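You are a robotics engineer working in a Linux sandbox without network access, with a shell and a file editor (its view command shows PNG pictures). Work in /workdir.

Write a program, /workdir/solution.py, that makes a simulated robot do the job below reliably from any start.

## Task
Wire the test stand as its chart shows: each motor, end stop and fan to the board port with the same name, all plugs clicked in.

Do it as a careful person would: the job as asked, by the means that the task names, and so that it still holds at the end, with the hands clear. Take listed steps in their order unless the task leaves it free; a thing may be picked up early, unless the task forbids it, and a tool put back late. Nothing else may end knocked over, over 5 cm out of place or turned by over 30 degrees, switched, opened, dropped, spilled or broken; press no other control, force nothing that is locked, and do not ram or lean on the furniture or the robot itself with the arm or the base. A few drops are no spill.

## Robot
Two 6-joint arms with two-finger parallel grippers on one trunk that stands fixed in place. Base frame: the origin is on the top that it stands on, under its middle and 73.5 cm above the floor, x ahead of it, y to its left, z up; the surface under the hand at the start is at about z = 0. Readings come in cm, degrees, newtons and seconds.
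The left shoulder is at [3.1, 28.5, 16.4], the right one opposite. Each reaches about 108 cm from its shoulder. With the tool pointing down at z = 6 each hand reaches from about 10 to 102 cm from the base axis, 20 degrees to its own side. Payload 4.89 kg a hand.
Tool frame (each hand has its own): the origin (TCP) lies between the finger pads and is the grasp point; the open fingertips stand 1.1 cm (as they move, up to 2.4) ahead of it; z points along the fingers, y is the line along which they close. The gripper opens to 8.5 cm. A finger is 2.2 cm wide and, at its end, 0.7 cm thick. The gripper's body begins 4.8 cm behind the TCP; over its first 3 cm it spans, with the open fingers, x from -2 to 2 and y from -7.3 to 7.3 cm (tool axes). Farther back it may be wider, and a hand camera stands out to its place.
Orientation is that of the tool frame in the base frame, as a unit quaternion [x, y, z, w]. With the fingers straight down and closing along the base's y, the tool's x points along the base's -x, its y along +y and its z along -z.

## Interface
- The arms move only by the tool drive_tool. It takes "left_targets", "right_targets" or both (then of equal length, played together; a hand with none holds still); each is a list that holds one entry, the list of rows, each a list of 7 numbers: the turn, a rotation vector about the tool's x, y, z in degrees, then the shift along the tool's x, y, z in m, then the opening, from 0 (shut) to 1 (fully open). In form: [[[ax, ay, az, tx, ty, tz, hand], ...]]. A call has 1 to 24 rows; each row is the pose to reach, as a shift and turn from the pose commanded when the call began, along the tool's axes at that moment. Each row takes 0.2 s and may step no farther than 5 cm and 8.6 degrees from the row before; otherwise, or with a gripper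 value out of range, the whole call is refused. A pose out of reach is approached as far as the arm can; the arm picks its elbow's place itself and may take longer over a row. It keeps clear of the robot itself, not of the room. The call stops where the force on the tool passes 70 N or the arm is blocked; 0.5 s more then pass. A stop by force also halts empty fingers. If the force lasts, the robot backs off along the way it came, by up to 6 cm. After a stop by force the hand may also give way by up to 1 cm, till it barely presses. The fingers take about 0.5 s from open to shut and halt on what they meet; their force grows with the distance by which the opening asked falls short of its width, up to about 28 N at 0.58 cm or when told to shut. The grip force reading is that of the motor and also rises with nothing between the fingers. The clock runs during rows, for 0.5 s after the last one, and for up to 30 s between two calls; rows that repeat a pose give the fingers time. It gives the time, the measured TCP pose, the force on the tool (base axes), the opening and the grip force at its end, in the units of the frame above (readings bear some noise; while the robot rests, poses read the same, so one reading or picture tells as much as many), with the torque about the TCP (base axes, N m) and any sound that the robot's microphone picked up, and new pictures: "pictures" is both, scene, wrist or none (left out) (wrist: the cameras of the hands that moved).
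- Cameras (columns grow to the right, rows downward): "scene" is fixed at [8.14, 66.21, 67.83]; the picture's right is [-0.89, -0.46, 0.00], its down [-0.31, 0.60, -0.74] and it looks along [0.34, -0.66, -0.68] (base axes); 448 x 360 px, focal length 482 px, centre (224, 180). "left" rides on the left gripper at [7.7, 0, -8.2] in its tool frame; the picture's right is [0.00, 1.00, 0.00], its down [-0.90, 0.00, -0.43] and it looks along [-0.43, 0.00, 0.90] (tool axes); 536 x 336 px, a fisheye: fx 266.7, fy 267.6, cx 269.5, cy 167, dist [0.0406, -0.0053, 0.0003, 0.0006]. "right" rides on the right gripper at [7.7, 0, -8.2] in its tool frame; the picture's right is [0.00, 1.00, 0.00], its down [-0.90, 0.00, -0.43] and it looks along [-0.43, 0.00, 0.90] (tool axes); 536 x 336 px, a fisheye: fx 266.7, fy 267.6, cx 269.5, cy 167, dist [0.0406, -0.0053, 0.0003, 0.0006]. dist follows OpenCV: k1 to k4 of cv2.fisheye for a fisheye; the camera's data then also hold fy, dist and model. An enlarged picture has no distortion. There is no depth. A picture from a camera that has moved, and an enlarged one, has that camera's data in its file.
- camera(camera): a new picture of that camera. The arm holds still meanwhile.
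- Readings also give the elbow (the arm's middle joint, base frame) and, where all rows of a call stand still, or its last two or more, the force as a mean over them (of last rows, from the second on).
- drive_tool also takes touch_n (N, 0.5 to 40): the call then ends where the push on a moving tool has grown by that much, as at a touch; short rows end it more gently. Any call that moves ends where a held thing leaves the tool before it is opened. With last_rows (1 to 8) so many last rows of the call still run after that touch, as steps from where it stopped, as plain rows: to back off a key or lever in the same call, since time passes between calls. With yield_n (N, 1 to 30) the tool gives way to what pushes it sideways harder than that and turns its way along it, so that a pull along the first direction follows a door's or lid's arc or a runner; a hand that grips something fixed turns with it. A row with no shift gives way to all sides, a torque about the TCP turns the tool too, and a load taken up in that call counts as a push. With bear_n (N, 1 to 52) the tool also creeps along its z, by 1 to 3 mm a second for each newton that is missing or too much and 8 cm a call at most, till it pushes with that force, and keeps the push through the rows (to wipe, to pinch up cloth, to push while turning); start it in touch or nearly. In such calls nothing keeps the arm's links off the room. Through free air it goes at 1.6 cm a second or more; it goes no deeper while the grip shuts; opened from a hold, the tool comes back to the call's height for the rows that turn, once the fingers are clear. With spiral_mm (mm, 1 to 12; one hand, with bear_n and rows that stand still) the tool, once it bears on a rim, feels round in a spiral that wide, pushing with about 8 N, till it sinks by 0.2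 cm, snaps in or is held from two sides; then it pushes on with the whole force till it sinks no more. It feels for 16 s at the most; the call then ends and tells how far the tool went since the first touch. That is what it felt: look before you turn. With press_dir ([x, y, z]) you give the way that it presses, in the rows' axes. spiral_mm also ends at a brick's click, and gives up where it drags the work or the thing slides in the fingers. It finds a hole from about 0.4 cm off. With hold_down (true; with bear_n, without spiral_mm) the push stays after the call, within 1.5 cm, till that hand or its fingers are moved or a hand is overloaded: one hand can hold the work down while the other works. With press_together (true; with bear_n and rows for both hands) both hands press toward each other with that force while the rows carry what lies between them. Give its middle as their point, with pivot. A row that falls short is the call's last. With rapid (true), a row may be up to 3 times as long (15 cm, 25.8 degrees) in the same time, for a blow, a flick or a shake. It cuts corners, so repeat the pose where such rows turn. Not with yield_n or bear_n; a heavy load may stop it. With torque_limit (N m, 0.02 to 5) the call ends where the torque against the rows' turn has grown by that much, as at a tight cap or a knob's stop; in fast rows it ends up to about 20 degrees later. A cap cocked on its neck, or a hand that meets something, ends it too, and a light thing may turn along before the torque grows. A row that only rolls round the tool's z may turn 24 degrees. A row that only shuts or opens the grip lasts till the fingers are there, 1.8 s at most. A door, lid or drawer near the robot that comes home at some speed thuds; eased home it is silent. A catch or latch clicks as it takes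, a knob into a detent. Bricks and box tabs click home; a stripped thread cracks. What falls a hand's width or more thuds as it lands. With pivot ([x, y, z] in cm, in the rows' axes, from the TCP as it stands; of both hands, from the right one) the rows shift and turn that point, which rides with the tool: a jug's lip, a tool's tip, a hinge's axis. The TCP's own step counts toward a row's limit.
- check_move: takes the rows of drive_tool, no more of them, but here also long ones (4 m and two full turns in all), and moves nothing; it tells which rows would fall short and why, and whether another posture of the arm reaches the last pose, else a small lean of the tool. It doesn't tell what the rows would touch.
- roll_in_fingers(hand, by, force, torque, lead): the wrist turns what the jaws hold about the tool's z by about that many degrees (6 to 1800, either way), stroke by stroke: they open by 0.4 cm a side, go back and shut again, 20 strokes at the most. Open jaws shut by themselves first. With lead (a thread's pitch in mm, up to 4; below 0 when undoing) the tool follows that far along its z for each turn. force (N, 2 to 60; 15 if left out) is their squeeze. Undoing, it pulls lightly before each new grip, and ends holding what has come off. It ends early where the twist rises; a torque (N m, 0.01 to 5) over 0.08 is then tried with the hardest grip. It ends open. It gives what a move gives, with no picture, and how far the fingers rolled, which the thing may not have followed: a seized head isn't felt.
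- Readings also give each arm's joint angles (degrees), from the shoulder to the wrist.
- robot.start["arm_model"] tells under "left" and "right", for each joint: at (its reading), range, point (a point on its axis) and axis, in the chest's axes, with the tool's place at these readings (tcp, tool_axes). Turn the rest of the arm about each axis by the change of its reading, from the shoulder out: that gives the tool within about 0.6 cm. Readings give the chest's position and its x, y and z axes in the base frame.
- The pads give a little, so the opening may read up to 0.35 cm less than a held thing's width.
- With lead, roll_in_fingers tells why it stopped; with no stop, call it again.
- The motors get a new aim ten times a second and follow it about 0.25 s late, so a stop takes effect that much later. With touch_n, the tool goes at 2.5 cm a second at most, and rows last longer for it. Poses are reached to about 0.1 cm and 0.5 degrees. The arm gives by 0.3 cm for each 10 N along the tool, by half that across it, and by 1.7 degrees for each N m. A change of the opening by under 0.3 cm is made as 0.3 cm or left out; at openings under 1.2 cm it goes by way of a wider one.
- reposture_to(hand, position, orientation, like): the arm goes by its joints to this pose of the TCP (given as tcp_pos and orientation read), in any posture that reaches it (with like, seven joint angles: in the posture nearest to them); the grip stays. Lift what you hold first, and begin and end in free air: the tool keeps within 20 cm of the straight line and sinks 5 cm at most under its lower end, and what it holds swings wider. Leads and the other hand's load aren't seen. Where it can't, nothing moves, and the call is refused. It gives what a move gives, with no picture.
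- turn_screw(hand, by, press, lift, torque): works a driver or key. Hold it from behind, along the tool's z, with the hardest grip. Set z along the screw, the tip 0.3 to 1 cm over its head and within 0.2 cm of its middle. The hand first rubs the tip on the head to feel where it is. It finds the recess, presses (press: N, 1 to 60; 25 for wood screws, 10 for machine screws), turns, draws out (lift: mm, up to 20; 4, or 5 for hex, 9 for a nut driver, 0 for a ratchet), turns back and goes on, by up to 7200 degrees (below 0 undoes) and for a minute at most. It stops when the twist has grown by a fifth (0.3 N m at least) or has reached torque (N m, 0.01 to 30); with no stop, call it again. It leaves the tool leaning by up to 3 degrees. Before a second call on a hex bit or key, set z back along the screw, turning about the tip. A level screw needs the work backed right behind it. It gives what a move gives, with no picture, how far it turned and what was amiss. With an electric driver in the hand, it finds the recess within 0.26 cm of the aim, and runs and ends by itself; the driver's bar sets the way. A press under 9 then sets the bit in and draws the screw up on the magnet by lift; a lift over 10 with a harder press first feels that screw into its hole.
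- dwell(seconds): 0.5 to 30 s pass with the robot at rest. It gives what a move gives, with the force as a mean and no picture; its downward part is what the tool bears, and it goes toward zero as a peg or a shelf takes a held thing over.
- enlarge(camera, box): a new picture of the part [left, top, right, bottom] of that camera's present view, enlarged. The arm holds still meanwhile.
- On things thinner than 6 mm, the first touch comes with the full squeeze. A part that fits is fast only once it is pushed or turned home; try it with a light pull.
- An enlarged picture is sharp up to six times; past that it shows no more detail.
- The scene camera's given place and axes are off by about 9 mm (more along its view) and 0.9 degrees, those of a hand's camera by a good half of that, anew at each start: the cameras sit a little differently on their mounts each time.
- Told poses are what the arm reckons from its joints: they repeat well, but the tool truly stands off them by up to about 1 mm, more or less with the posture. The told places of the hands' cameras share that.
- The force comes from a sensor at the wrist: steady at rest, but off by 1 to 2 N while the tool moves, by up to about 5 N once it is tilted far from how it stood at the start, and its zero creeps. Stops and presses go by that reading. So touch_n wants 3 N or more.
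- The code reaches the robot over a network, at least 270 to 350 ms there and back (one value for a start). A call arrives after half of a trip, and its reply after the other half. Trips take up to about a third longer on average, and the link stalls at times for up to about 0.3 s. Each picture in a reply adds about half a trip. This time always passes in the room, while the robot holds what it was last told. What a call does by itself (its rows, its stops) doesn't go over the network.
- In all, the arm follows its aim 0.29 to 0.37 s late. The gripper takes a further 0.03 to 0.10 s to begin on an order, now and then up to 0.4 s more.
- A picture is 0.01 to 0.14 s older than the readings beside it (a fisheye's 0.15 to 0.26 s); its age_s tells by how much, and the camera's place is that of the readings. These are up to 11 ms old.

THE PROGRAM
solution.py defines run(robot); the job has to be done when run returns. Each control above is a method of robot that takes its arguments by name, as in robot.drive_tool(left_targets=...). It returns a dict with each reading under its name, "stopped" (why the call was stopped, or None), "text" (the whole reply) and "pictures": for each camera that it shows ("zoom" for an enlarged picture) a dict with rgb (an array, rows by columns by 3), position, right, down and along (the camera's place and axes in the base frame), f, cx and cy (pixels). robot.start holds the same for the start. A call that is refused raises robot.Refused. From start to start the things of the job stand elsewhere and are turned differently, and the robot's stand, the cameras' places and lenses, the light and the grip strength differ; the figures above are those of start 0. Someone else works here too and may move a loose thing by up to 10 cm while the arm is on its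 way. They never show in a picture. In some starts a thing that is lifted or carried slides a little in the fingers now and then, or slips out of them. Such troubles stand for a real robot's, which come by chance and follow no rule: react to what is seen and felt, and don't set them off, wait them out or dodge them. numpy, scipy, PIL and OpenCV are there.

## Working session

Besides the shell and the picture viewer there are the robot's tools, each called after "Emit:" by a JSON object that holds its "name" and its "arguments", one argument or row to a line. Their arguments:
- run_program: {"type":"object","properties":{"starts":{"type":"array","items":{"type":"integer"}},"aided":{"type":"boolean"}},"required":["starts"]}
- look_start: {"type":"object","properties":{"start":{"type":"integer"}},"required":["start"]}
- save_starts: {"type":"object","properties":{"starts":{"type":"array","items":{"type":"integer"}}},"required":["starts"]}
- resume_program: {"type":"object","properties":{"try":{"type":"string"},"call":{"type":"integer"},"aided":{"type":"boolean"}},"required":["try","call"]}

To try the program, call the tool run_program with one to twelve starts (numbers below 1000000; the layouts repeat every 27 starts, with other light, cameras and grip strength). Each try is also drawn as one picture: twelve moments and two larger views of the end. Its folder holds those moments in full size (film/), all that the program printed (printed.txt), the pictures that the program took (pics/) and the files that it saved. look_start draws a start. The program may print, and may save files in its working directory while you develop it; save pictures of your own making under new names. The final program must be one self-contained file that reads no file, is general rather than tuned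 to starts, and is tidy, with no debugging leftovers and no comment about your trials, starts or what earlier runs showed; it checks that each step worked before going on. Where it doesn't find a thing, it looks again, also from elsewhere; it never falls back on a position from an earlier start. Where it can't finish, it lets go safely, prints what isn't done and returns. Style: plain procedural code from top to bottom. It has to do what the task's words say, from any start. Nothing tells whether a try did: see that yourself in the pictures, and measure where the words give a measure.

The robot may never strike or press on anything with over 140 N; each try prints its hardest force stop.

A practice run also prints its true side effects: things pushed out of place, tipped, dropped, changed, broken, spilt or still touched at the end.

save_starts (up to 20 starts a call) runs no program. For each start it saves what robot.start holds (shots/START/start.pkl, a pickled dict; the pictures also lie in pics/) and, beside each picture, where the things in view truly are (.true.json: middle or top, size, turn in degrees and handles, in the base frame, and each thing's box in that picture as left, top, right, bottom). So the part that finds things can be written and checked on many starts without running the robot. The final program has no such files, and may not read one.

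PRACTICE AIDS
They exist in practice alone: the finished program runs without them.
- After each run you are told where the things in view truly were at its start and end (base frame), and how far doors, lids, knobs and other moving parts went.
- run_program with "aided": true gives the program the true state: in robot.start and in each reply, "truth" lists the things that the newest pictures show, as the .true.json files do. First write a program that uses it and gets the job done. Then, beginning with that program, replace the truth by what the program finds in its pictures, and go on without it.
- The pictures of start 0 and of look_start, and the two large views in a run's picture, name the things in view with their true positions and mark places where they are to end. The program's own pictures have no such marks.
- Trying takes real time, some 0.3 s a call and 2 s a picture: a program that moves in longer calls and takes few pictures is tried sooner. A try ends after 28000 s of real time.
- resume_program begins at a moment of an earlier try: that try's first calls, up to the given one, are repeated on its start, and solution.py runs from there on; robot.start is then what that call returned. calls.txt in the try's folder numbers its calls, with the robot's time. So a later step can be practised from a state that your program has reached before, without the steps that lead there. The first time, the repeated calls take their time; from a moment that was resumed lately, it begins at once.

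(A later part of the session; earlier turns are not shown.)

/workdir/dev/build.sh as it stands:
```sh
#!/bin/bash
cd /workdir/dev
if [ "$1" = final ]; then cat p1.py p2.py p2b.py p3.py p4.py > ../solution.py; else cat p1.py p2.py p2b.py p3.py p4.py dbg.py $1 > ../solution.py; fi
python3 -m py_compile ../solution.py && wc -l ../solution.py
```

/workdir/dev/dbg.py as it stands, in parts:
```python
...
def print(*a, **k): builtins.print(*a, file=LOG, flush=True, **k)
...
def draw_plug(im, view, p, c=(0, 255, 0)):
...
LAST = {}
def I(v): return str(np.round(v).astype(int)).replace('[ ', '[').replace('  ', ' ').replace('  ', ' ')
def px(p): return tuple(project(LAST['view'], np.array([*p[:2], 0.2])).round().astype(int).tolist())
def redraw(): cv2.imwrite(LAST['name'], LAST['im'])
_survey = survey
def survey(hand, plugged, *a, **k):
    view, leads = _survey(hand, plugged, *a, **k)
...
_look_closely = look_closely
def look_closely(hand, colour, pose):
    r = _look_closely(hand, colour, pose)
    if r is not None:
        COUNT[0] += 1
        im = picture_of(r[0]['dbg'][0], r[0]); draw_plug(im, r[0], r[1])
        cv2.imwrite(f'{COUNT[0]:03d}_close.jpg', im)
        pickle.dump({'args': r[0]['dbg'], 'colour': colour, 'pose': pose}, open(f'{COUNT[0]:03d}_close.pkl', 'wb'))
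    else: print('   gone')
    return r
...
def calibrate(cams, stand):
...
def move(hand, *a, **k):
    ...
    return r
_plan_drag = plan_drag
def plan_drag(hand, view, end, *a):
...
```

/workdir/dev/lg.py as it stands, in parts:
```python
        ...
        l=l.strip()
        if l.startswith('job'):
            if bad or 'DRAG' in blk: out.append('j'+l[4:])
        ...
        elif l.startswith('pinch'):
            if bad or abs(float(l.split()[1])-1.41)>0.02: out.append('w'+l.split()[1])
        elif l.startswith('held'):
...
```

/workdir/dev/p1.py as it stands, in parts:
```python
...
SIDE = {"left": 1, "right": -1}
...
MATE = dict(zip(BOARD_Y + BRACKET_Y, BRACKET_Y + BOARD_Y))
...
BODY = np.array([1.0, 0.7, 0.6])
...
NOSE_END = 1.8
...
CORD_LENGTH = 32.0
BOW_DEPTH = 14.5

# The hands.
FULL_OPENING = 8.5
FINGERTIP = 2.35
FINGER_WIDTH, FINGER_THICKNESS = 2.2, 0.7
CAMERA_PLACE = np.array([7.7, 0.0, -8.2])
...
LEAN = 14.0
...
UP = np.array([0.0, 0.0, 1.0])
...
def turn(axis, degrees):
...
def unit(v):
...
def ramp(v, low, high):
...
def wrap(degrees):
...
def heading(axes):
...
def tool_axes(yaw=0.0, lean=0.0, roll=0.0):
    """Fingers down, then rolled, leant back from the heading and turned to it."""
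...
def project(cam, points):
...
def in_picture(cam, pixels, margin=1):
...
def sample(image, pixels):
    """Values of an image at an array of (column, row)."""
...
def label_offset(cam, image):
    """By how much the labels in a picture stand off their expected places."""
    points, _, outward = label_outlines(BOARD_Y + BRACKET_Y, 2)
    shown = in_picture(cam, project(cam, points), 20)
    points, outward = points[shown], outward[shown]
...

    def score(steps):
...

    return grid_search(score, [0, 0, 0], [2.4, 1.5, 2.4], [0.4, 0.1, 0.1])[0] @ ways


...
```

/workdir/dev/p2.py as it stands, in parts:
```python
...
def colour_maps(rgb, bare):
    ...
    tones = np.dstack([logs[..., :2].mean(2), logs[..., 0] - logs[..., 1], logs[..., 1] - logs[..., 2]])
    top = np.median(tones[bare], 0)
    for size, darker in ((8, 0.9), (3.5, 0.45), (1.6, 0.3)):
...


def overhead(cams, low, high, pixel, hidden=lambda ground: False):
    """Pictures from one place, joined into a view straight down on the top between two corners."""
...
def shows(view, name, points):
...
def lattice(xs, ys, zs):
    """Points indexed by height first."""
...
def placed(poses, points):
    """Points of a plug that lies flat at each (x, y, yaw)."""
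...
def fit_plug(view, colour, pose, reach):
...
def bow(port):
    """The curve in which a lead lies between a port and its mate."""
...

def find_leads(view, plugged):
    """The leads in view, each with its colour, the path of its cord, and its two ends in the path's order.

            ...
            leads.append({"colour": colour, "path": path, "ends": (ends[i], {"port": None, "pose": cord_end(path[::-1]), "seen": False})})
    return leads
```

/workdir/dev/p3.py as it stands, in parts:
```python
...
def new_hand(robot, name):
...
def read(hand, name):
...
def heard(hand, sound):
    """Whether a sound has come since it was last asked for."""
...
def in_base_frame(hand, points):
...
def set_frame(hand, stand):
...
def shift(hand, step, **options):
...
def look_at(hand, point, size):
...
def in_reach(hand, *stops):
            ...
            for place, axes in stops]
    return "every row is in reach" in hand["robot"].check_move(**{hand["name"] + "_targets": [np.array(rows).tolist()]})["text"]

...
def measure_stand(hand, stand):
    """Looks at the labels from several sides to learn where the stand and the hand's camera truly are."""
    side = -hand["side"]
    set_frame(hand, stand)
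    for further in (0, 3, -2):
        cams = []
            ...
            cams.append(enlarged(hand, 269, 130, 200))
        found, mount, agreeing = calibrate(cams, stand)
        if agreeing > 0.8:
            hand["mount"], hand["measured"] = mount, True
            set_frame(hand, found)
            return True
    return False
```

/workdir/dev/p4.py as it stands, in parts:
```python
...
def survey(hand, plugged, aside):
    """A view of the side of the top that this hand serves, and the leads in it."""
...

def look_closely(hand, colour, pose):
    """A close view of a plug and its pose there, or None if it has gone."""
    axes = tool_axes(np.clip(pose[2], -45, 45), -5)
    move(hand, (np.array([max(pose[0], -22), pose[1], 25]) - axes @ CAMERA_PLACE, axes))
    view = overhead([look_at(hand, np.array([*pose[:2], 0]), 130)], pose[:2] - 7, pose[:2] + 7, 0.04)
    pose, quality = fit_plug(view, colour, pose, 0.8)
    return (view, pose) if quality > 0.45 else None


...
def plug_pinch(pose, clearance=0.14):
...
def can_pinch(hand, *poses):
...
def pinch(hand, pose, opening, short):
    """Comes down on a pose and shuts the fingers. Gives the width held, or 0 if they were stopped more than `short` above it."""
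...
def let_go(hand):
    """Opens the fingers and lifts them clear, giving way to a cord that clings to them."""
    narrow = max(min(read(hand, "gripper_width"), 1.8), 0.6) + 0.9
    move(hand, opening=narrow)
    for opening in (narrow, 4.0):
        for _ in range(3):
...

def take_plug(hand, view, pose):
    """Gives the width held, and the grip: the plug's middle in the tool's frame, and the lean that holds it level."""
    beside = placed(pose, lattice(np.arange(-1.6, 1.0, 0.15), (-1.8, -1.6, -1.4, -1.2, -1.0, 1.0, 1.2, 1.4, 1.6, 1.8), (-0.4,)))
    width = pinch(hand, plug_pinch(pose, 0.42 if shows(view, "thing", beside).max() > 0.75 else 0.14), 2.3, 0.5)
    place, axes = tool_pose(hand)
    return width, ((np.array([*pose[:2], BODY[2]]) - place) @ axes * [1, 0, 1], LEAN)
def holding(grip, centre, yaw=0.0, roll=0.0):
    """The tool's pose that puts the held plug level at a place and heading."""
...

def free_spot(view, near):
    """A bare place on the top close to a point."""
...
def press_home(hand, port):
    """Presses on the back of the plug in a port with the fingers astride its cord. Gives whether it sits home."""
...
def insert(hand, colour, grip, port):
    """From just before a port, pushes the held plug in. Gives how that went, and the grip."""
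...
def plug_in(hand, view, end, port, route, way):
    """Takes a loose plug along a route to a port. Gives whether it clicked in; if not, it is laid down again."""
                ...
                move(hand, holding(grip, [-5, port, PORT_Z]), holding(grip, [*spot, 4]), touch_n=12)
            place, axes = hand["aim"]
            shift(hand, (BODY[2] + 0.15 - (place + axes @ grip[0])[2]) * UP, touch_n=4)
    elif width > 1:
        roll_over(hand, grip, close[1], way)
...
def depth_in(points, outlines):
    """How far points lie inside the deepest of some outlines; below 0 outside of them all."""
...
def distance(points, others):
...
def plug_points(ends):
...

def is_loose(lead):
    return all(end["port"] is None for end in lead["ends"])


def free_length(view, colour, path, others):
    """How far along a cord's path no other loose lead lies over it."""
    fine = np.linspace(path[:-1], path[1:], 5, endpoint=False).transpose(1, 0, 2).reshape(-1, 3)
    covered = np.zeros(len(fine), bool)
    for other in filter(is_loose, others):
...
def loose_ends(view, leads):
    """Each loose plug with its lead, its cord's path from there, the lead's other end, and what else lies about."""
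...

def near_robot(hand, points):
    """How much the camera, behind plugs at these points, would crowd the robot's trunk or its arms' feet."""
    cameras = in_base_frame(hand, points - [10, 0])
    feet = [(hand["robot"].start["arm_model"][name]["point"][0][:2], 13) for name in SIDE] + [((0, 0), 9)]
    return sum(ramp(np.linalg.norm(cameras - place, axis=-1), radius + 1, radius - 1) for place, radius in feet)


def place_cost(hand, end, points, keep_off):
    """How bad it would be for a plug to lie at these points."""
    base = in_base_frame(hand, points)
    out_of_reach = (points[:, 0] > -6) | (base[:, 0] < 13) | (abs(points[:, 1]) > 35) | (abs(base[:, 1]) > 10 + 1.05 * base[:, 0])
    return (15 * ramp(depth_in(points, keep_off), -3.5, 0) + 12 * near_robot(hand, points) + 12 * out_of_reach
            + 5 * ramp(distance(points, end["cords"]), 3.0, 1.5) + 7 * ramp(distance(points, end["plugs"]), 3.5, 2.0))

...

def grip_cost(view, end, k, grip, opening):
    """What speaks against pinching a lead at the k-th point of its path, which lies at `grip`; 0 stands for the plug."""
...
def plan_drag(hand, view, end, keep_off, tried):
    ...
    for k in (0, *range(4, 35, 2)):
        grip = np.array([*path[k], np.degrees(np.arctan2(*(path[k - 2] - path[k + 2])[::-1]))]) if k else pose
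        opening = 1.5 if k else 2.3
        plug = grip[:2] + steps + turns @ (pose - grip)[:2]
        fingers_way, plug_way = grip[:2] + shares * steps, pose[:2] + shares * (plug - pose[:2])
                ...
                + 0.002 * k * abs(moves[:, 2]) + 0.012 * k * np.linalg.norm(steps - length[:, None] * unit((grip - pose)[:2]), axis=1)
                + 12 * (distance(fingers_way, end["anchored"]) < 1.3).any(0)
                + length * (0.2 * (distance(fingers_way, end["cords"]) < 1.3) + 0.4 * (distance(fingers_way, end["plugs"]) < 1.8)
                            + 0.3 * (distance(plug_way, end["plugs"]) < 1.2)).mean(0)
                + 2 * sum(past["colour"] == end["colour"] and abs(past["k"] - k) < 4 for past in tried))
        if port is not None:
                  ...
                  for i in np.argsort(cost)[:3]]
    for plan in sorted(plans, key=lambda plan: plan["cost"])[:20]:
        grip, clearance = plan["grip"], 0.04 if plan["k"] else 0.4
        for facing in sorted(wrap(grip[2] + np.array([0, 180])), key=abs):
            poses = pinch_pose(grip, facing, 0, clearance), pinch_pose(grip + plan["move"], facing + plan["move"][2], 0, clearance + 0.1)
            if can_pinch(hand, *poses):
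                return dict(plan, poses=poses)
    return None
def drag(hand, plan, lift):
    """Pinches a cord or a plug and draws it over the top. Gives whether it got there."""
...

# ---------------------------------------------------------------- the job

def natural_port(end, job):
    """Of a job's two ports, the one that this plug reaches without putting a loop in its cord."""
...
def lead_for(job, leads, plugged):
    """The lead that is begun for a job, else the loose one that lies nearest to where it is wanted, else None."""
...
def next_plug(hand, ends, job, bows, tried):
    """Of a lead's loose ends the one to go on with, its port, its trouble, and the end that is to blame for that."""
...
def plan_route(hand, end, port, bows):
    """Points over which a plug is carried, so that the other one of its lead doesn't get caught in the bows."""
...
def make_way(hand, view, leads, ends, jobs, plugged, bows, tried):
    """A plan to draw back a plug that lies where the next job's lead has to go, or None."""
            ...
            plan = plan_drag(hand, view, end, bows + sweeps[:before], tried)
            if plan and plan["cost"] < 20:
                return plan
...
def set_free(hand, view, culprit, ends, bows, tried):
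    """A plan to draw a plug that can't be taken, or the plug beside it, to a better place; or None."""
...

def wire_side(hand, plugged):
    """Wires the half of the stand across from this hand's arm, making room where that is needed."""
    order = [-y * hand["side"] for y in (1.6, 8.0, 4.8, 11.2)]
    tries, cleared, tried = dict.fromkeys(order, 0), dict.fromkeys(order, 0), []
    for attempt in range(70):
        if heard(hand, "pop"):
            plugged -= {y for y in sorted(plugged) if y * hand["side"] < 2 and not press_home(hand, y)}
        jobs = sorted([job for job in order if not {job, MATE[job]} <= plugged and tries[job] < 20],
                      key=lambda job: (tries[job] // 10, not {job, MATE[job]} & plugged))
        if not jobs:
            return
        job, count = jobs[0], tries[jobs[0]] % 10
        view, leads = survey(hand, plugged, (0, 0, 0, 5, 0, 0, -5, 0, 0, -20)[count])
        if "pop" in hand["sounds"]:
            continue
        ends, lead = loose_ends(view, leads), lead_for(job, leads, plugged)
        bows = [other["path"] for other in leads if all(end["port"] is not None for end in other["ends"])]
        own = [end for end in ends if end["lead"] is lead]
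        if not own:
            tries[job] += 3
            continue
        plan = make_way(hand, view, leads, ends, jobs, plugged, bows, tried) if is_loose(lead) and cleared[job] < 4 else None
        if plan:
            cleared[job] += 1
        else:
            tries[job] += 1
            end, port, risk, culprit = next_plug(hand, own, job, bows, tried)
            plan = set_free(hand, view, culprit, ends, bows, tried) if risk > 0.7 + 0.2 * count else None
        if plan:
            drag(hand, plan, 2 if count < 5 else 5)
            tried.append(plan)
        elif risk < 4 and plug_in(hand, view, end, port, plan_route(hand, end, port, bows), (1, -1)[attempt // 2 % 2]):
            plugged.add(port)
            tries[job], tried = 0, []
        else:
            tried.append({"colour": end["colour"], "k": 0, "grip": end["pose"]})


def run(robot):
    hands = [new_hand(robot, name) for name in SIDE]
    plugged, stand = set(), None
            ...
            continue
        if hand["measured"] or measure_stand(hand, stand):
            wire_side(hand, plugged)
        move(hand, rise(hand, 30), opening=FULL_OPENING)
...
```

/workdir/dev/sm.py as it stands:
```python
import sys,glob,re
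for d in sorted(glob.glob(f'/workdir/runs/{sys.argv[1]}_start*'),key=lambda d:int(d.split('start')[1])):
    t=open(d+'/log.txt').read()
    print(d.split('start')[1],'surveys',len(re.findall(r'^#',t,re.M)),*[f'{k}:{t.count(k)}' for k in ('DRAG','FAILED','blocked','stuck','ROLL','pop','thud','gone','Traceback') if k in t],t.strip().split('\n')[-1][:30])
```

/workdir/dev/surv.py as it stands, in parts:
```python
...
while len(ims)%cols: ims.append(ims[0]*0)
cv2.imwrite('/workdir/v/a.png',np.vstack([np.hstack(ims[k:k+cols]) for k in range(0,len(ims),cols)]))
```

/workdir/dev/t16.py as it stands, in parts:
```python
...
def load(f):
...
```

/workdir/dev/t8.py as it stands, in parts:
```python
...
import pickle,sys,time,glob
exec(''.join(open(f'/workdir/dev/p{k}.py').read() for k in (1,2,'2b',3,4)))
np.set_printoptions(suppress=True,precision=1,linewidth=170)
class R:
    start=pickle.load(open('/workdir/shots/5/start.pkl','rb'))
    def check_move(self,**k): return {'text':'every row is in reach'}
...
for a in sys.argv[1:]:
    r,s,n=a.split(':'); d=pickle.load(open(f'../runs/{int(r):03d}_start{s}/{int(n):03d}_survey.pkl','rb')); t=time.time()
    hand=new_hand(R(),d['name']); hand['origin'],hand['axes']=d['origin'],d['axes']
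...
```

```bash
cd /workdir/dev; cp p4.py p4_017.py; python3 - <<'E'
def sub(f, a, b, n=1):
    s = open(f).read(); assert s.count(a) == n, (f, a, s.count(a)); open(f, 'w').write(s.replace(a, b))
sub('p1.py', '[2.4, 1.5, 2.4], [0.4, 0.1, 0.1]', '[2.4, 3.0, 3.0], [0.4, 0.15, 0.15]')
sub('p1.py', '''BOW_DEPTH = 14.5
''', '''BOW_DEPTH = 14.5

# The order of the jobs on one side, by their board ports, and where each one's lead is best laid out.
BERTHS = {1.6: (-9, 7), 8.0: (-9, 22), 4.8: (-9, 31), 11.2: (-22, 14)}
''')
sub('p2.py', 'top = np.median(tones[bare], 0)', 'top = np.median(tones[bare | ~bare.any()], 0)')
sub('p2.py', '''    return leads
''', '''    return [lead for lead in leads if not is_loose(lead) or (shows(view, lead["colour"], lead["path"]) > 0.2).mean() > 0.35]
''')
sub('p2.py', '''def find_leads(view, plugged):''', '''def is_loose(lead):
    return all(end["port"] is None for end in lead["ends"])


def find_leads(view, plugged):''')
sub('p4.py', '''def is_loose(lead):
    return all(end["port"] is None for end in lead["ends"])


''', '')
sub('p3.py', '''    """Looks at the labels from several sides to learn where the stand and the hand's camera truly are."""''',
 '''    """Looks at the labels from several sides to learn where the stand and the hand's camera truly are.

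    Gives the best pose of the stand that is known.
    """''')
sub('p3.py', '''        found, mount, agreeing = calibrate(cams, stand)
        if agreeing > 0.8:
            hand["mount"], hand["measured"] = mount, True
            set_frame(hand, found)
            return True
    return False''', '''        for further_off in (0, 0.8, -0.8):
            found, mount, agreeing = calibrate(cams, stand + [further_off, 0, 0, 0])
            if agreeing > 0.8:
                hand["mount"], hand["measured"] = mount, True
                set_frame(hand, found)
                return found
    return stand''')
sub('p4.py', '''        if hand["measured"] or measure_stand(hand, stand):
            wire_side''', '''        if not hand["measured"]:
            stand = measure_stand(hand, stand)
        if hand["measured"]:
            wire_side''')
sub('p4.py', '''def look_closely(hand, colour, pose):
    """A close view of a plug and its pose there, or None if it has gone."""
    axes = tool_axes(np.clip(pose[2], -45, 45), -5)
    move(hand, (np.array([max(pose[0], -22), pose[1], 25]) - axes @ CAMERA_PLACE, axes))
    view = overhead([look_at(hand, np.array([*pose[:2], 0]), 130)], pose[:2] - 7, pose[:2] + 7, 0.04)
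    pose, quality = fit_plug(view, colour, pose, 0.8)
    return (view, pose) if quality > 0.45 else None
''', '''def look_closely(hand, colour, *poses):
    """A close view of some plugs and their poses there, or None if one has gone."""
    middle, axes = np.mean(poses, 0)[:2], tool_axes(np.clip(poses[0][2], -45, 45), -5)
    move(hand, (np.array([max(middle[0], -22), middle[1], 25]) - axes @ CAMERA_PLACE, axes))
    view = overhead([look_at(hand, np.array([*middle, 0]), 130)], middle - 7, middle + 7, 0.04)
    poses, qualities = zip(*[fit_plug(view, colour, pose, 0.8 / len(poses)) for pose in poses])
    return (view, *poses) if min(qualities) > 0.45 else None
''')
sub('p4.py', '''    narrow = max(min(read(hand, "gripper_width"), 1.8), 0.6) + 0.9
    move(hand, opening=narrow)
    for opening in (narrow, 4.0):''', '''    narrow = np.clip(read(hand, "gripper_width") + 0.9, 1.5, FULL_OPENING)
    move(hand, opening=narrow)
    for opening in (narrow, max(narrow, 4.0)):''')
sub('p4.py', '''def take_plug(hand, view, pose):
    """Gives the width held, and the grip: the plug's middle in the tool's frame, and the lean that holds it level."""
    beside = placed(pose, lattice(np.arange(-1.6, 1.0, 0.15), (-1.8, -1.6, -1.4, -1.2, -1.0, 1.0, 1.2, 1.4, 1.6, 1.8), (-0.4,)))
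    width = pinch(hand, plug_pinch(pose, 0.42 if shows(view, "thing", beside).max() > 0.75 else 0.14), 2.3, 0.5)
''', '''def take_plug(hand, view, pose, opening=2.3):
    """Gives the width held, and the grip: the plug's middle in the tool's frame, and the lean that holds it level."""
    beside = placed(pose, lattice(np.arange(-1.6, 1.0, 0.15), (-1.8, -1.6, -1.4, -1.2, -1.0, 1.0, 1.2, 1.4, 1.6, 1.8), (-0.4,)))
    width = pinch(hand, plug_pinch(pose, 0.42 if shows(view, "thing", beside).max() > 0.75 else 0.14), opening, 0.5)
''')
sub('p4.py', '''def free_spot(view, near):''', '''def set_down(hand, grip):
    place, axes = hand["aim"]
    shift(hand, (BODY[2] + 0.15 - (place + axes @ grip[0])[2]) * UP, touch_n=4)


def free_spot(view, near):''')
sub('p4.py', '''            place, axes = hand["aim"]
            shift(hand, (BODY[2] + 0.15 - (place + axes @ grip[0])[2]) * UP, touch_n=4)
    elif''', '''            set_down(hand, grip)
    elif''')
sub('p4.py', '''def near_robot(hand, points):
    """How much the camera, behind plugs at these points, would crowd the robot's trunk or its arms' feet."""
    cameras = in_base_frame(hand, points - [10, 0])
    feet = [(hand["robot"].start["arm_model"][name]["point"][0][:2], 13) for name in SIDE] + [((0, 0), 9)]
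    return sum(ramp(np.linalg.norm(cameras - place, axis=-1), radius + 1, radius - 1) for place, radius in feet)


def place_cost(hand, end, points, keep_off):
    """How bad it would be for a plug to lie at these points."""
    base = in_base_frame(hand, points)
    out_of_reach = (points[:, 0] > -6) | (base[:, 0] < 13) | (abs(points[:, 1]) > 35) | (abs(base[:, 1]) > 10 + 1.05 * base[:, 0])
    return (15 * ramp(depth_in(points, keep_off), -3.5, 0) + 12 * near_robot(hand, points) + 12 * out_of_reach
''', '''def off_robot(hand, points):
    """How far points are from the robot's trunk and from its arms' feet."""
    feet = [(hand["robot"].start["arm_model"][name]["point"][0][:2], 10.5) for name in SIDE] + [((0, 0), 7)]
    return np.min([np.linalg.norm(in_base_frame(hand, points) - place, axis=-1) - radius for place, radius in feet], 0)


def out_of_reach(hand, points):
    """Whether plugs at these points would be hard to get at, with the camera behind them."""
    x, y = in_base_frame(hand, points).T
    return ((points[:, 0] > -6) | (x < 13) | (abs(points[:, 1]) > 35) | (abs(y) > 10 + 1.05 * x)
            | (off_robot(hand, points - [10, 0]) < 2.5))


def place_cost(hand, end, points, keep_off):
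    """How bad it would be for a plug to lie at these points."""
    return (15 * ramp(depth_in(points, keep_off), -3.5, 0) + 12 * out_of_reach(hand, points)
''')
sub('p4.py', '''        grip = np.array([*path[k], np.degrees(np.arctan2(*(path[k - 2] - path[k + 2])[::-1]))]) if k else pose
        opening = 1.5 if k else 2.3
''', '''        grip, opening = (cord_grip(end, k), 1.5) if k else (pose, 2.3)
''')
sub('p4.py', '''def grip_cost(view, end, k, grip, opening):''', '''def cord_grip(end, k):
    """Where to pinch the k-th point of a cord's path: a little off its middle, if a finger must get in beside another cord."""
    path = end["path"]
    along, others = unit(path[k - 2] - path[k + 2]), np.vstack([end["cords"], path[k + 9:]])
    away = path[k] - others[np.linalg.norm(others - path[k], axis=1).argmin()]
    aside = 0.3 * (np.linalg.norm(away) < 1.7) * unit(away - away @ along * along)
    return np.array([*(path[k] + aside), np.degrees(np.arctan2(along[1], along[0]))])


def grip_cost(view, end, k, grip, opening):''')
sub('p4.py', '''                + 12 * (distance(fingers_way, end["anchored"]) < 1.3).any(0)
''', '''                + 12 * (distance(fingers_way, end["anchored"]) < 1.3).any(0) + 5 * (distance(plug_way, end["cords"]) < 0.7)[2:].any(0)
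''')
sub('p4.py', '''2 * sum(past["colour"] == end["colour"] and abs(past["k"] - k) < 4 for past in tried))''',
 '''sum(2 + 3 * past["failed"] for past in tried if past["colour"] == end["colour"] and abs(past["k"] - k) < 4))''')
sub('p4.py', '''    for plan in sorted(plans, key=lambda plan: plan["cost"])[:20]:
''', '''    for plan in sorted(plans, key=lambda plan: plan["cost"]):
''')
sub('p4.py', '''            if can_pinch(hand, *poses):
                return dict(plan, poses=poses)''', '''            if plan["cost"] < 60 and can_pinch(hand, *poses):
                return dict(plan, poses=poses)''')
sub('p4.py', '''# ---------------------------------------------------------------- the job
''', '''# ---------------------------------------------------------------- laying the leads apart

def finely(path):
    return np.linspace(path[:-1], path[1:], 5, endpoint=False).transpose(1, 0, 2).reshape(-1, 3)


def lies_on(view, upper, lower):
    """Whether one lead shows on top of another where they cross. Of two alike, only one that is plugged in is taken to."""
    crossings = [fine[(distance(fine, finely(other["path"])) < 0.17) | (distance(fine[:, :2], plug_points(other["ends"])) < 0.45)]
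                 for fine, other in ((finely(upper["path"]), lower), (finely(lower["path"]), upper))]
    points = np.vstack(crossings)
    if len(points) == 0 or upper["colour"] == lower["colour"]:
        return len(points) > 0 and not is_loose(upper)
    return (shows(view, upper["colour"], points) - shows(view, lower["colour"], points)).sum() > 0.5


def pair_pose(first, second):
    """The pose midway between two plugs, and how far the second is from the first along it, across it and in heading."""
    twist = wrap(second[2] - first[2])
    pose = np.array([*(first + second)[:2] / 2, wrap(first[2] + twist / 2)])
    return pose, abs(np.array([*((second - first)[:2] @ turn("z", pose[2])[:2, :2]), twist]))


def pair_play(lead, others):
    """How much wider than a lead's two plugs the fingers may open to take both, or None if they can't."""
    pose, apart = pair_pose(*(end["pose"] for end in lead["ends"]))
    along, across = abs((plug_points([end for other in others for end in other["ends"]]) - pose[:2]) @ turn("z", pose[2])[:2, :2]).T
    room = across[along < 1.9].min(initial=99) - apart[1] / 2 - BODY[1] - FINGER_THICKNESS
    side_by_side = all(end["seen"] for end in lead["ends"]) and (apart < [1.1, 5.8, 35]).all()
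    return min(2 * room, 1.2) if side_by_side and room > 0.25 else None


def footprint(lead):
    """Points along a loose lead from nose to nose."""
    first, last = (placed(end["pose"], np.array([[NOSE_END, 0, 0], [0, 0, 0]]))[0] for end in lead["ends"])
    return np.vstack([first, lead["path"][np.linspace(0, len(lead["path"]) - 1, 22).astype(int)], last[::-1]])[:, :2]


def plugs_of(points):
    return points[..., [0, 1, -2, -1], :]


def gap(first, second):
    """The least distance between two sets of points; one of them may be a stack of sets."""
    return (distance(first, second) if second.ndim == 2 else distance(second, first)).min(-1)


def clash(first, goal, later):
    """How much a lead hinders one that is wired before it and then ends up at a goal; all as footprints."""
    swept = np.concatenate([first + share * (goal - first) for share in (0.25, 0.5, 0.75, 1)], -2)
    return (10 * ramp(gap(first, later), 2.4, 1.0) + 5 * ramp(gap(plugs_of(first), plugs_of(later)), 4.5, 2.2)
            + 4 * ramp(gap(swept, plugs_of(later)), 2.8, 0.8) + 2 * ramp(gap(swept, later), 1.5, 0.5))


def weigh_berths(hand, view, lead, job, bows):
    """A lead's footprint as it lies and at each place that it might be carried to, with those places and their own costs."""
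    points, (pose, _) = footprint(lead), pair_pose(*(end["pose"] for end in lead["ends"]))
    berth = np.array(BERTHS[abs(job)]) * [1, np.sign(job)]
    poses = np.array([pose, *itertools.product(np.arange(-28, -6.9, 1.5), berth[1] + np.arange(-15, 15.1, 1.5), range(-36, 37, 12))])
    points = poses[:, None, :2] + (points - pose[:2]) @ turn("z", poses[:, 2:] - pose[2])[:, :2, :2].transpose(0, 2, 1)
    astray = (out_of_reach(hand, poses[:, :2]) | (off_robot(hand, points).min(1) < 1.5) | (abs(points[..., 1]).max(1) > 38)
              | (shows(view, "unseen", np.insert(points, 2, 0, axis=2)).mean(1) > 0.1))
    costs = (12 * ramp(depth_in(plugs_of(points), bows).max(1), -2, 0.3) + 2 * ramp(depth_in(points, bows).max(1), -1, 1)
             + 0.1 * np.linalg.norm(poses[:, :2] - berth, axis=1) + 0.02 * abs(poses[:, 2]))
    costs[1:] += 4 + 50 * astray[1:]
    return {"lead": lead, "job": job, "poses": poses, "points": points, "costs": costs}


def best_carries(queue, moved, depth, known):
    """The gain of the best few carries, and those as (lead's number in the queue, its place's number)."""
    best = 0, []
    for k, item in enumerate(queue):
        if depth and item["play"] and k not in moved and item["below"] <= moved.keys():
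            costs = item["costs"].copy()
            for j, other in enumerate(queue):
                key, points = (k, j, moved.get(j, 0)), other["points"][moved.get(j, 0)]
                if j != k and key not in known:
                    known[key] = clash(item["points"], item["goal"], points) if k < j else clash(points, other["goal"], item["points"])
                costs += known.get(key, 0) * queue[min(j, k)]["weight"]
            place = 1 + costs[1:].argmin()
            gain, later = best_carries(queue, {**moved, k: place}, depth - 1, known)
            best = max(best, (0.95 * gain + costs[0] - costs[place], [(k, place)] + later))
    return best


def plan_carry(hand, view, leads, jobs, plugged, bows, carried):
    """The next lead to lift off the others or out of their way, with the place for it; or None."""
    queue, left = [], list(leads)
    for job in jobs + [y * hand["side"] for y in BERTHS]:
        lead = lead_for(job, left, plugged)
        if lead is not None and is_loose(lead):
            left = [other for other in left if other is not lead]
            queue.append(weigh_berths(hand, view, lead, job, bows + [bow(item["job"]) for item in queue if item["job"] in jobs]))
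    for item in queue:
        lead, job = item["lead"], item["job"]
        others = [other for other in leads if other is not lead]
        port = natural_port({"path": lead["path"][:, :2]}, job)
        item["goal"] = bow(port)[np.linspace(0, 64, item["points"].shape[1]).astype(int), :2]
        item["below"] = {next((j for j, it in enumerate(queue) if it["lead"] is other), -1) for other in others if lies_on(view, other, lead)}
        item["play"] = pair_play(lead, others) if job in jobs or (lead["path"][:, 1] * hand["side"]).min() < 4 else None
        item["weight"] = 1.0 if job in jobs else 0.3
        item["costs"][1:] += 3 * carried.count(job)
    known = {}
    for _ in range(12):
        carries = best_carries(queue, {}, 3, known)[1]
        if not carries:
            return None
        item, place = queue[carries[0][0]], carries[0][1]
        if not can_pinch(hand, plug_pinch(item["poses"][0])):
            item["play"] = None
        elif can_pinch(hand, plug_pinch(item["poses"][place])):
            return dict(item, goal=item["poses"][place])
        else:
            item["costs"][1:] += 50 * (np.linalg.norm((item["poses"][1:] - item["poses"][place]) / [3, 3, 20], axis=1) < 1)
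    return None


def carry(hand, plan):
    """Takes a lead by both plugs, tilts its loop up, and lays it down at its new place. Gives whether it got there."""
    lead, goal = plan["lead"], plan["goal"]
    close = look_closely(hand, lead["colour"], *(end["pose"] for end in lead["ends"]))
    if close is None:
        return False
    pose, apart = pair_pose(*close[1:])
    width, grip = take_plug(hand, close[0], pose, min(apart[1] + 2 * BODY[1] + plan["play"], FULL_OPENING))
    tilted, short_of_goal = (grip[0], LEAN - 22), placed(goal, np.array([-1.0, 0, 0]))[0]
    arrived = abs(width - 4 * BODY[1]) < 0.3 and move(
        hand, holding(grip, [*pose[:2], 2], pose[2]), holding(tilted, [*pose[:2], 7], pose[2]),
        holding(tilted, [*short_of_goal[:2], 7], goal[2]), holding(grip, [*goal[:2], 2], goal[2]), touch_n=6)
    if read(hand, "gripper_width") > 1 and width > 1:
        set_down(hand, grip)
    let_go(hand)
    return arrived


# ---------------------------------------------------------------- the job
''')
s = open('p4.py').read()
a, b = s.index('def wire_side'), s.index('def run(robot)')
s = s[:a] + '''def wire_side(hand, plugged):
    """Wires the half of the stand across from this hand's arm, making room where that is needed."""
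    order = [-y * hand["side"] for y in BERTHS]
    tries, cleared, tried, carried = dict.fromkeys(order, 0), dict.fromkeys(order, 0), [], []
    for _ in range(70):
        if heard(hand, "pop"):
            plugged -= {y for y in sorted(plugged) if y * hand["side"] < 2 and not press_home(hand, y)}
        jobs = sorted([job for job in order if not {job, MATE[job]} <= plugged and tries[job] < 20],
                      key=lambda job: (tries[job] // 10, not {job, MATE[job]} & plugged))
        if not jobs:
            return
        job, count = jobs[0], tries[jobs[0]] % 10
        view, leads = survey(hand, plugged, (0, 0, 0, 5, 0, 0, -5, 0, 0, -20)[count])
        if "pop" in hand["sounds"]:
            continue
        ends, lead = loose_ends(view, leads), lead_for(job, leads, plugged)
        bows = [other["path"] for other in leads if all(end["port"] is not None for end in other["ends"])]
        own = [end for end in ends if end["lead"] is lead]
        if not own:
            tries[job] += 3
            continue
        if is_loose(lead) and cleared[job] < 8:
            cleared[job] += 1
            plan = plan_carry(hand, view, leads, jobs, plugged, bows, carried)
            if plan:
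                carry(hand, plan)
                carried.append(plan["job"])
                continue
            plan = make_way(hand, view, leads, ends, jobs, plugged, bows, tried)
            if plan:
                tried.append(dict(plan, failed=not drag(hand, plan, 2)))
                continue
        tries[job] += 1
        end, port, risk, culprit = next_plug(hand, own, job, bows, tried)
        failures = sum(past["failed"] for past in tried)
        plan = set_free(hand, view, culprit, ends, bows, tried) if risk > 0.7 + 0.2 * (count + failures) else None
        if plan:
            tried.append(dict(plan, failed=not drag(hand, plan, 2 if count < 5 else 5)))
        elif risk < 4 and plug_in(hand, view, end, port, plan_route(hand, end, port, bows), (-1) ** failures):
            plugged.add(port)
            tries[job], tried, carried = 0, [], []
        else:
            tried.append({"colour": end["colour"], "k": 0, "grip": end["pose"], "failed": True})


''' + s[b:]
s = s.replace('''if plan and plan["cost"] < 20:''', '''if plan and plan["cost"] < 13:''')
s = s.replace('''    fine = np.linspace(path[:-1], path[1:], 5, endpoint=False).transpose(1, 0, 2).reshape(-1, 3)
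    covered''', '''    fine = finely(path)
    covered''')
f = '''def finely(path):
    return np.linspace(path[:-1], path[1:], 5, endpoint=False).transpose(1, 0, 2).reshape(-1, 3)


'''
s = s.replace(f, '').replace('def free_length(', f + 'def free_length(')
open('p4.py', 'w').write(s)
sub('dbg.py', '''def look_closely(hand, colour, pose):
    r = _look_closely(hand, colour, pose)''', '''def look_closely(hand, colour, *pose):
    r = _look_closely(hand, colour, *pose)''')
sub('dbg.py', "draw_plug(im, r[0], r[1])", "[draw_plug(im, r[0], p) for p in r[1:]]")
sub('dbg.py', '''_plan_drag = plan_drag''', '''_carry = carry
def carry(hand, plan):
    k = np.linalg.norm(plan['poses'] - plan['goal'], axis=1).argmin()
    cv2.polylines(LAST['im'], [np.array([px(p) for p in plan['points'][k]])], False, (255, 0, 0), 2)
    cv2.arrowedLine(LAST['im'], px(plan['poses'][0]), px(plan['goal']), (255, 0, 0), 1, tipLength=0.1); redraw()
    print('  CARRY', plan['lead']['colour'][0], I(plan['poses'][0]), I(plan['goal'])); r = _carry(hand, plan)
    if not r: print('   FAILED')
    return r
_plan_drag = plan_drag''')
sub('sm.py', "('DRAG',", "('CARRY','DRAG',")
sub('lg.py', "abs(float(l.split()[1])-1.41)>0.02", "min(abs(float(l.split()[1])-w) for w in (1.41,2.81,0.28))>0.045")
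sub('lg.py', "        if l.startswith('job'):", "        if l.startswith('plan'):\n            if full or 'None' in l: out.append(l)\n        elif l.startswith('job'):")
E
cat > t17.py <<'E'
# offline: carry planner on saved surveys, whole planned sequence drawn
import pickle,sys,time,glob
from multiprocessing import Pool
exec(''.join(open(f'/workdir/dev/p{k}.py').read() for k in (1,2,'2b',3,4)))
np.set_printoptions(suppress=True,precision=1,linewidth=170)
class R:
    start=pickle.load(open('/workdir/shots/5/start.pkl','rb'))
    def check_move(self,**k): return {'text':'every row is in reach'}
def picture_of(cams, view):
    im = np.zeros(view['ground'].shape, np.uint8)
    for cam in cams[::-1]:
        px = project(cam, view['ground']); m = in_picture(cam, px)
        im[m] = sample(cam['rgb'], px)[m]
    return im[:, :, ::-1].copy()
_bc=best_carries; G={}
def best_carries(queue,moved,depth,known):
    r=_bc(queue,moved,depth,known); G.update(queue=queue,r=r); return r
def one(a):
    r,s,n=a.split(':'); d=pickle.load(open(f'../runs/{int(r):03d}_start{s}/{int(n):03d}_survey.pkl','rb')); t=time.time()
    hand=new_hand(R(),d['name']); hand['origin'],hand['axes']=d['origin'],d['axes']
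    def robot_body(ground):
        x, y = np.moveaxis(in_base_frame(hand, ground), -1, 0)
        return (x < 16.5) & (abs(y) > 31) | (x < 7) & (abs(y) < 9)
    view=overhead(*d['args'],robot_body); plugged=d['plugged']; leads=find_leads(view,plugged); t1=time.time()
    im=picture_of(d['args'][0],view)
    def px(p): return tuple(project(view, np.array([*p[:2], 0.2])).round().astype(int).tolist())
    for l in leads:
        for p in project(view, l['path'])[::2]: cv2.circle(im, tuple(p.round().astype(int)), 1, (255, 255, 0), -1)
    order=[-y * hand["side"] for y in BERTHS]
    jobs=sorted([job for job in order if not {job, MATE[job]} <= plugged],key=lambda job: not {job, MATE[job]} & plugged)
    bows=[o["path"] for o in leads if all(e["port"] is not None for e in o["ends"])]
    plan=plan_carry(hand,view,leads,jobs,plugged,bows,[]); Q=G['queue']
    for n,(k,i) in enumerate(G['r'][1]):
        c={'red':(160,0,255),'yellow':(200,255,255),'black':(255,0,0)}[Q[k]['lead']['colour']]
        cv2.polylines(im,[np.array([px(p) for p in Q[k]['points'][i]])],False,c,2); cv2.arrowedLine(im,px(Q[k]['poses'][0]),px(Q[k]['poses'][i]),c,1,tipLength=.1)
        cv2.putText(im,str(n+1),px(Q[k]['poses'][i]+[4,0,0]),0,0.8,c,2)
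    txt=f"{a} g{G['r'][0]:.0f} "+' '.join(f"{q['job']}"+('' if q['play'] else 'x')+''.join(f"<{Q[j]['job'] if j>=0 else '?'}" for j in q['below']) for q in Q)+f' t{t1-t:.0f}+{time.time()-t1:.0f}'
    i=im[30:,130:-130]; g=np.percentile(i[100:400],70); i=(255*((i/g*0.62).clip(0,1))).astype(np.uint8)
    i=cv2.resize(i,None,fx=.53,fy=.53,interpolation=cv2.INTER_AREA); cv2.putText(i,a,(3,14),0,0.5,(255,0,0),2); return i,txt
with Pool(2) as p: ims,txts=zip(*p.map(one,sys.argv[1:]))
print('\n'.join(txts))
H=min(i.shape[0] for i in ims);W=min(i.shape[1] for i in ims);ims=[i[:H,:W] for i in ims]; cols=4
while len(ims)%cols: ims.append(ims[0]*0)
cv2.imwrite('/workdir/v/a.png',np.vstack([np.hstack(ims[k:k+cols]) for k in range(0,len(ims),cols)]))
E
./build.sh; python3 - <<'E' > firsts17.txt
import glob,pickle
for d in sorted(glob.glob('/workdir/runs/017_start*'),key=lambda d:int(d.split('start')[1])):
    seen=set()
    for f in sorted(glob.glob(d+'/*_survey.pkl')):
        n=pickle.load(open(f,'rb'))['name']
        if n not in seen: seen.add(n); print(f"17:{d.split('start')[1]}:{int(f.split('/')[-1][:3])}")
E
OMP_NUM_THREADS=1 python3 t17.py $(cat firsts17.txt)
```

```text
1464 ../solution.py
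17:1:1 g56 1.6<11.2 8.0 4.8 11.2<8.0 -1.6x -8.0x -4.8x -11.2x t2+3
17:1:54 g25 -1.6x -8.0 -4.8<-8.0 -11.2<-1.6 t2+1
17:3:1 g36 1.6 8.0 4.8 11.2<1.6 -1.6 -8.0x -11.2x t2+4
17:3:28 g38 -1.6<? -8.0 -4.8<-8.0 -11.2 t2+1
17:4:1 g48 1.6 8.0 4.8 11.2<1.6<8.0 -1.6 -8.0x -11.2x t2+3
17:4:30 g38 -1.6 -8.0 -4.8<-8.0 -11.2 t2+2
17:6:1 g38 1.6 8.0 4.8 11.2<8.0 -1.6 -8.0x -11.2x<-8.0 t2+4
17:6:37 g39 -1.6x<? -8.0 -4.8 -11.2<-8.0 t2+1
17:7:1 g7 1.6 8.0 4.8 11.2x -1.6<-11.2 -8.0x -11.2x t2+2
17:7:47 g35 -1.6x<-11.2 -8.0 -4.8 -11.2 t2+1
17:8:1 g66 1.6<11.2 8.0 4.8 11.2<8.0 -1.6 -8.0x -11.2x t2+3
17:8:28 g47 -1.6 -8.0 -4.8 -11.2 t2+2
17:10:1 g41 1.6 8.0 4.8 11.2 -1.6x -8.0x -11.2x<-1.6 t2+3
17:10:28 g34 -1.6 -8.0 -4.8 -11.2<-1.6 t2+1
17:11:1 g55 1.6 8.0 4.8 11.2<1.6 -1.6 -8.0x -11.2x<-1.6<-8.0 t2+4
17:11:27 g63 -1.6 -8.0 -4.8 -11.2<-1.6<-8.0 t2+1
17:12:1 g63 1.6 8.0 4.8<8.0 11.2 -1.6 -8.0x<-11.2 -11.2x t2+5
17:12:28 g41 -1.6 -8.0 -4.8 -11.2 t2+2
17:13:1 g68 1.6 8.0<1.6 4.8 11.2<1.6<8.0 -1.6 -8.0x -11.2x t2+3
17:13:53 g54 -1.6 -8.0 -4.8 -11.2 t2+2
17:14:1 g29 1.6 8.0x 4.8 11.2<1.6 -1.6x<-11.2 -8.0x -11.2x t2+2
17:14:27 g59 -1.6<-11.2 -8.0 -4.8 -11.2 t2+2
17:15:1 g52 1.6 8.0 4.8 11.2<1.6 -1.6 -8.0x -11.2x t2+4
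```

View /workdir/v/a.png

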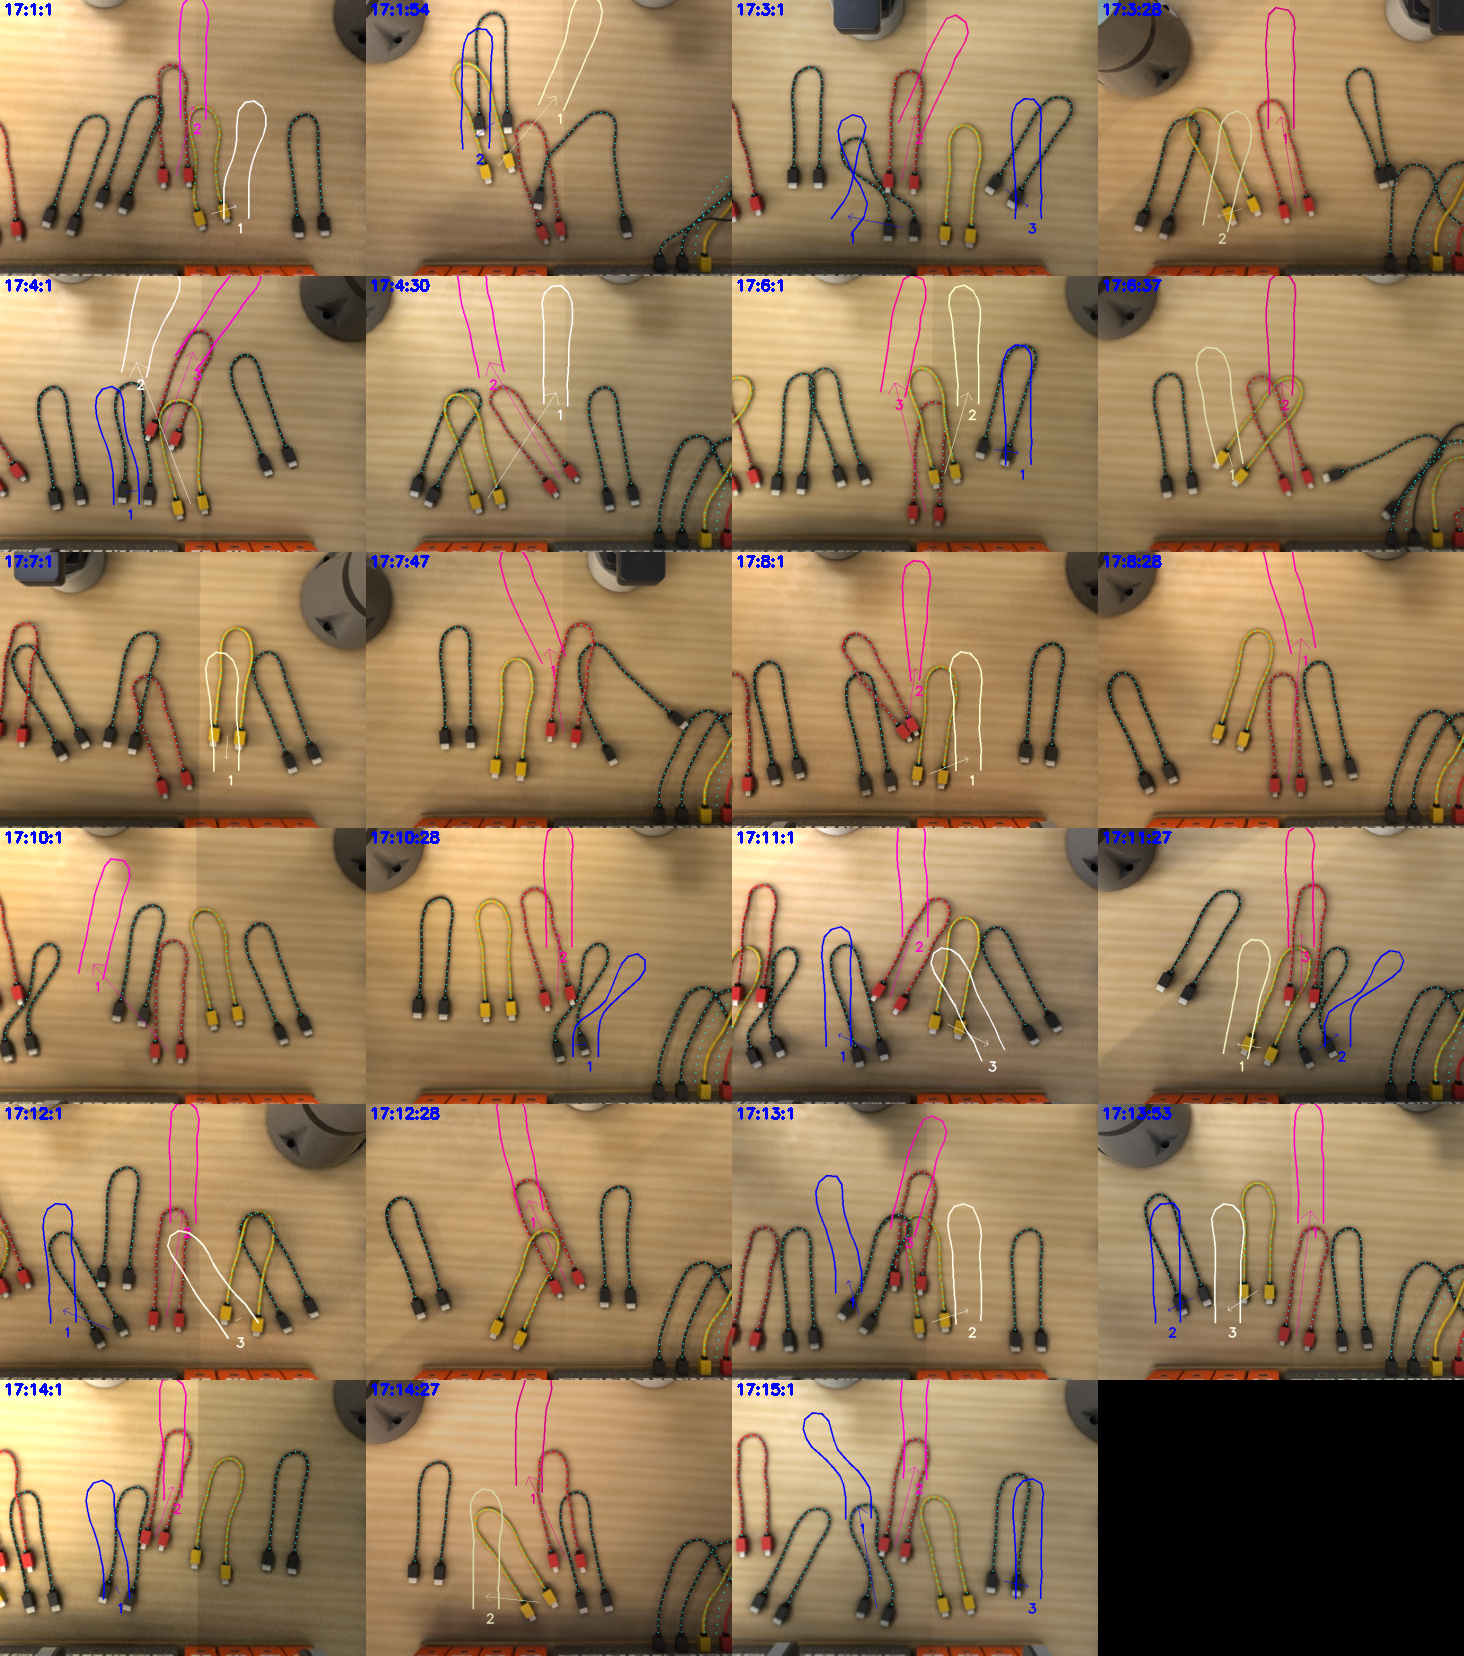

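```bash
cd /workdir/dev; cat > t18.py <<'E'
import pickle,sys,time,glob
from multiprocessing import Pool
exec(open('t17.py').read().split('_bc=')[0])
def one(a):
    r,s,n=a.split(':'); d=pickle.load(open(f'../runs/{int(r):03d}_start{s}/{int(n):03d}_survey.pkl','rb'))
    def robot_body(ground):
        x, y = np.moveaxis(in_base_frame(d, ground), -1, 0)
        return (x < 16.5) & (abs(y) > 31) | (x < 7) & (abs(y) < 9)
    view=overhead(*d['args'],robot_body); leads=find_leads(view,d['plugged']); im=picture_of(d['args'][0],view); out=[]
    im=(255*((im/np.percentile(im[100:400],70)*0.62).clip(0,1))).astype(np.uint8)
    for A,B in itertools.combinations(filter(is_loose,leads),2):
        dd=distance(A['path'],finely(B['path']))
        if dd.min()<0.45 and A['colour']!=B['colour'] and A['path'][:,1].mean()*SIDE[d['name']]<8:
            c=project(view,A['path'][dd<dd.min()+.15].mean(0)); i=cv2.resize(cv2.getRectSubPix(im,(80,80),tuple(c.tolist())),None,fx=2,fy=2,interpolation=cv2.INTER_CUBIC)
            cv2.putText(i,a[3:],(3,14),0,0.45,(255,0,0),1)
            cv2.putText(i,A['colour'][0]*int(lies_on(view,A,B))+B['colour'][0]*int(lies_on(view,B,A)) or '-',(3,150),0,0.8,(255,255,255),2); out.append(i)
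    return out
with Pool(2) as p: ims=sum(p.map(one,sys.argv[1:]),[])
cols=8
while len(ims)%cols: ims.append(ims[0]*0)
cv2.imwrite('/workdir/v/a.png',np.vstack([np.hstack(ims[k:k+cols]) for k in range(0,len(ims),cols)]))
E
OMP_NUM_THREADS=1 python3 t18.py $(cat firsts17.txt); head -3 ../runs/017_start7/log.txt
```

```text
calibrate [38.35  2.7   0.    0.5 ] [38.39  2.88 -0.01 -0.2 ] [ 0.02 -0.39  0.93] [-0.25  0.31  0.82] 0.96
#1 t=32 b [-12 3 -15] [-11 7 -15] | b [-10 33 22] [-8 30 20] | r [-6 14 18] [-4 11 18] | r [ -7 47 -102] [-6 52 67]? | y [-12 22 -10] [-12 19 -10]
   plan r [-4 11 18] c16k0
```

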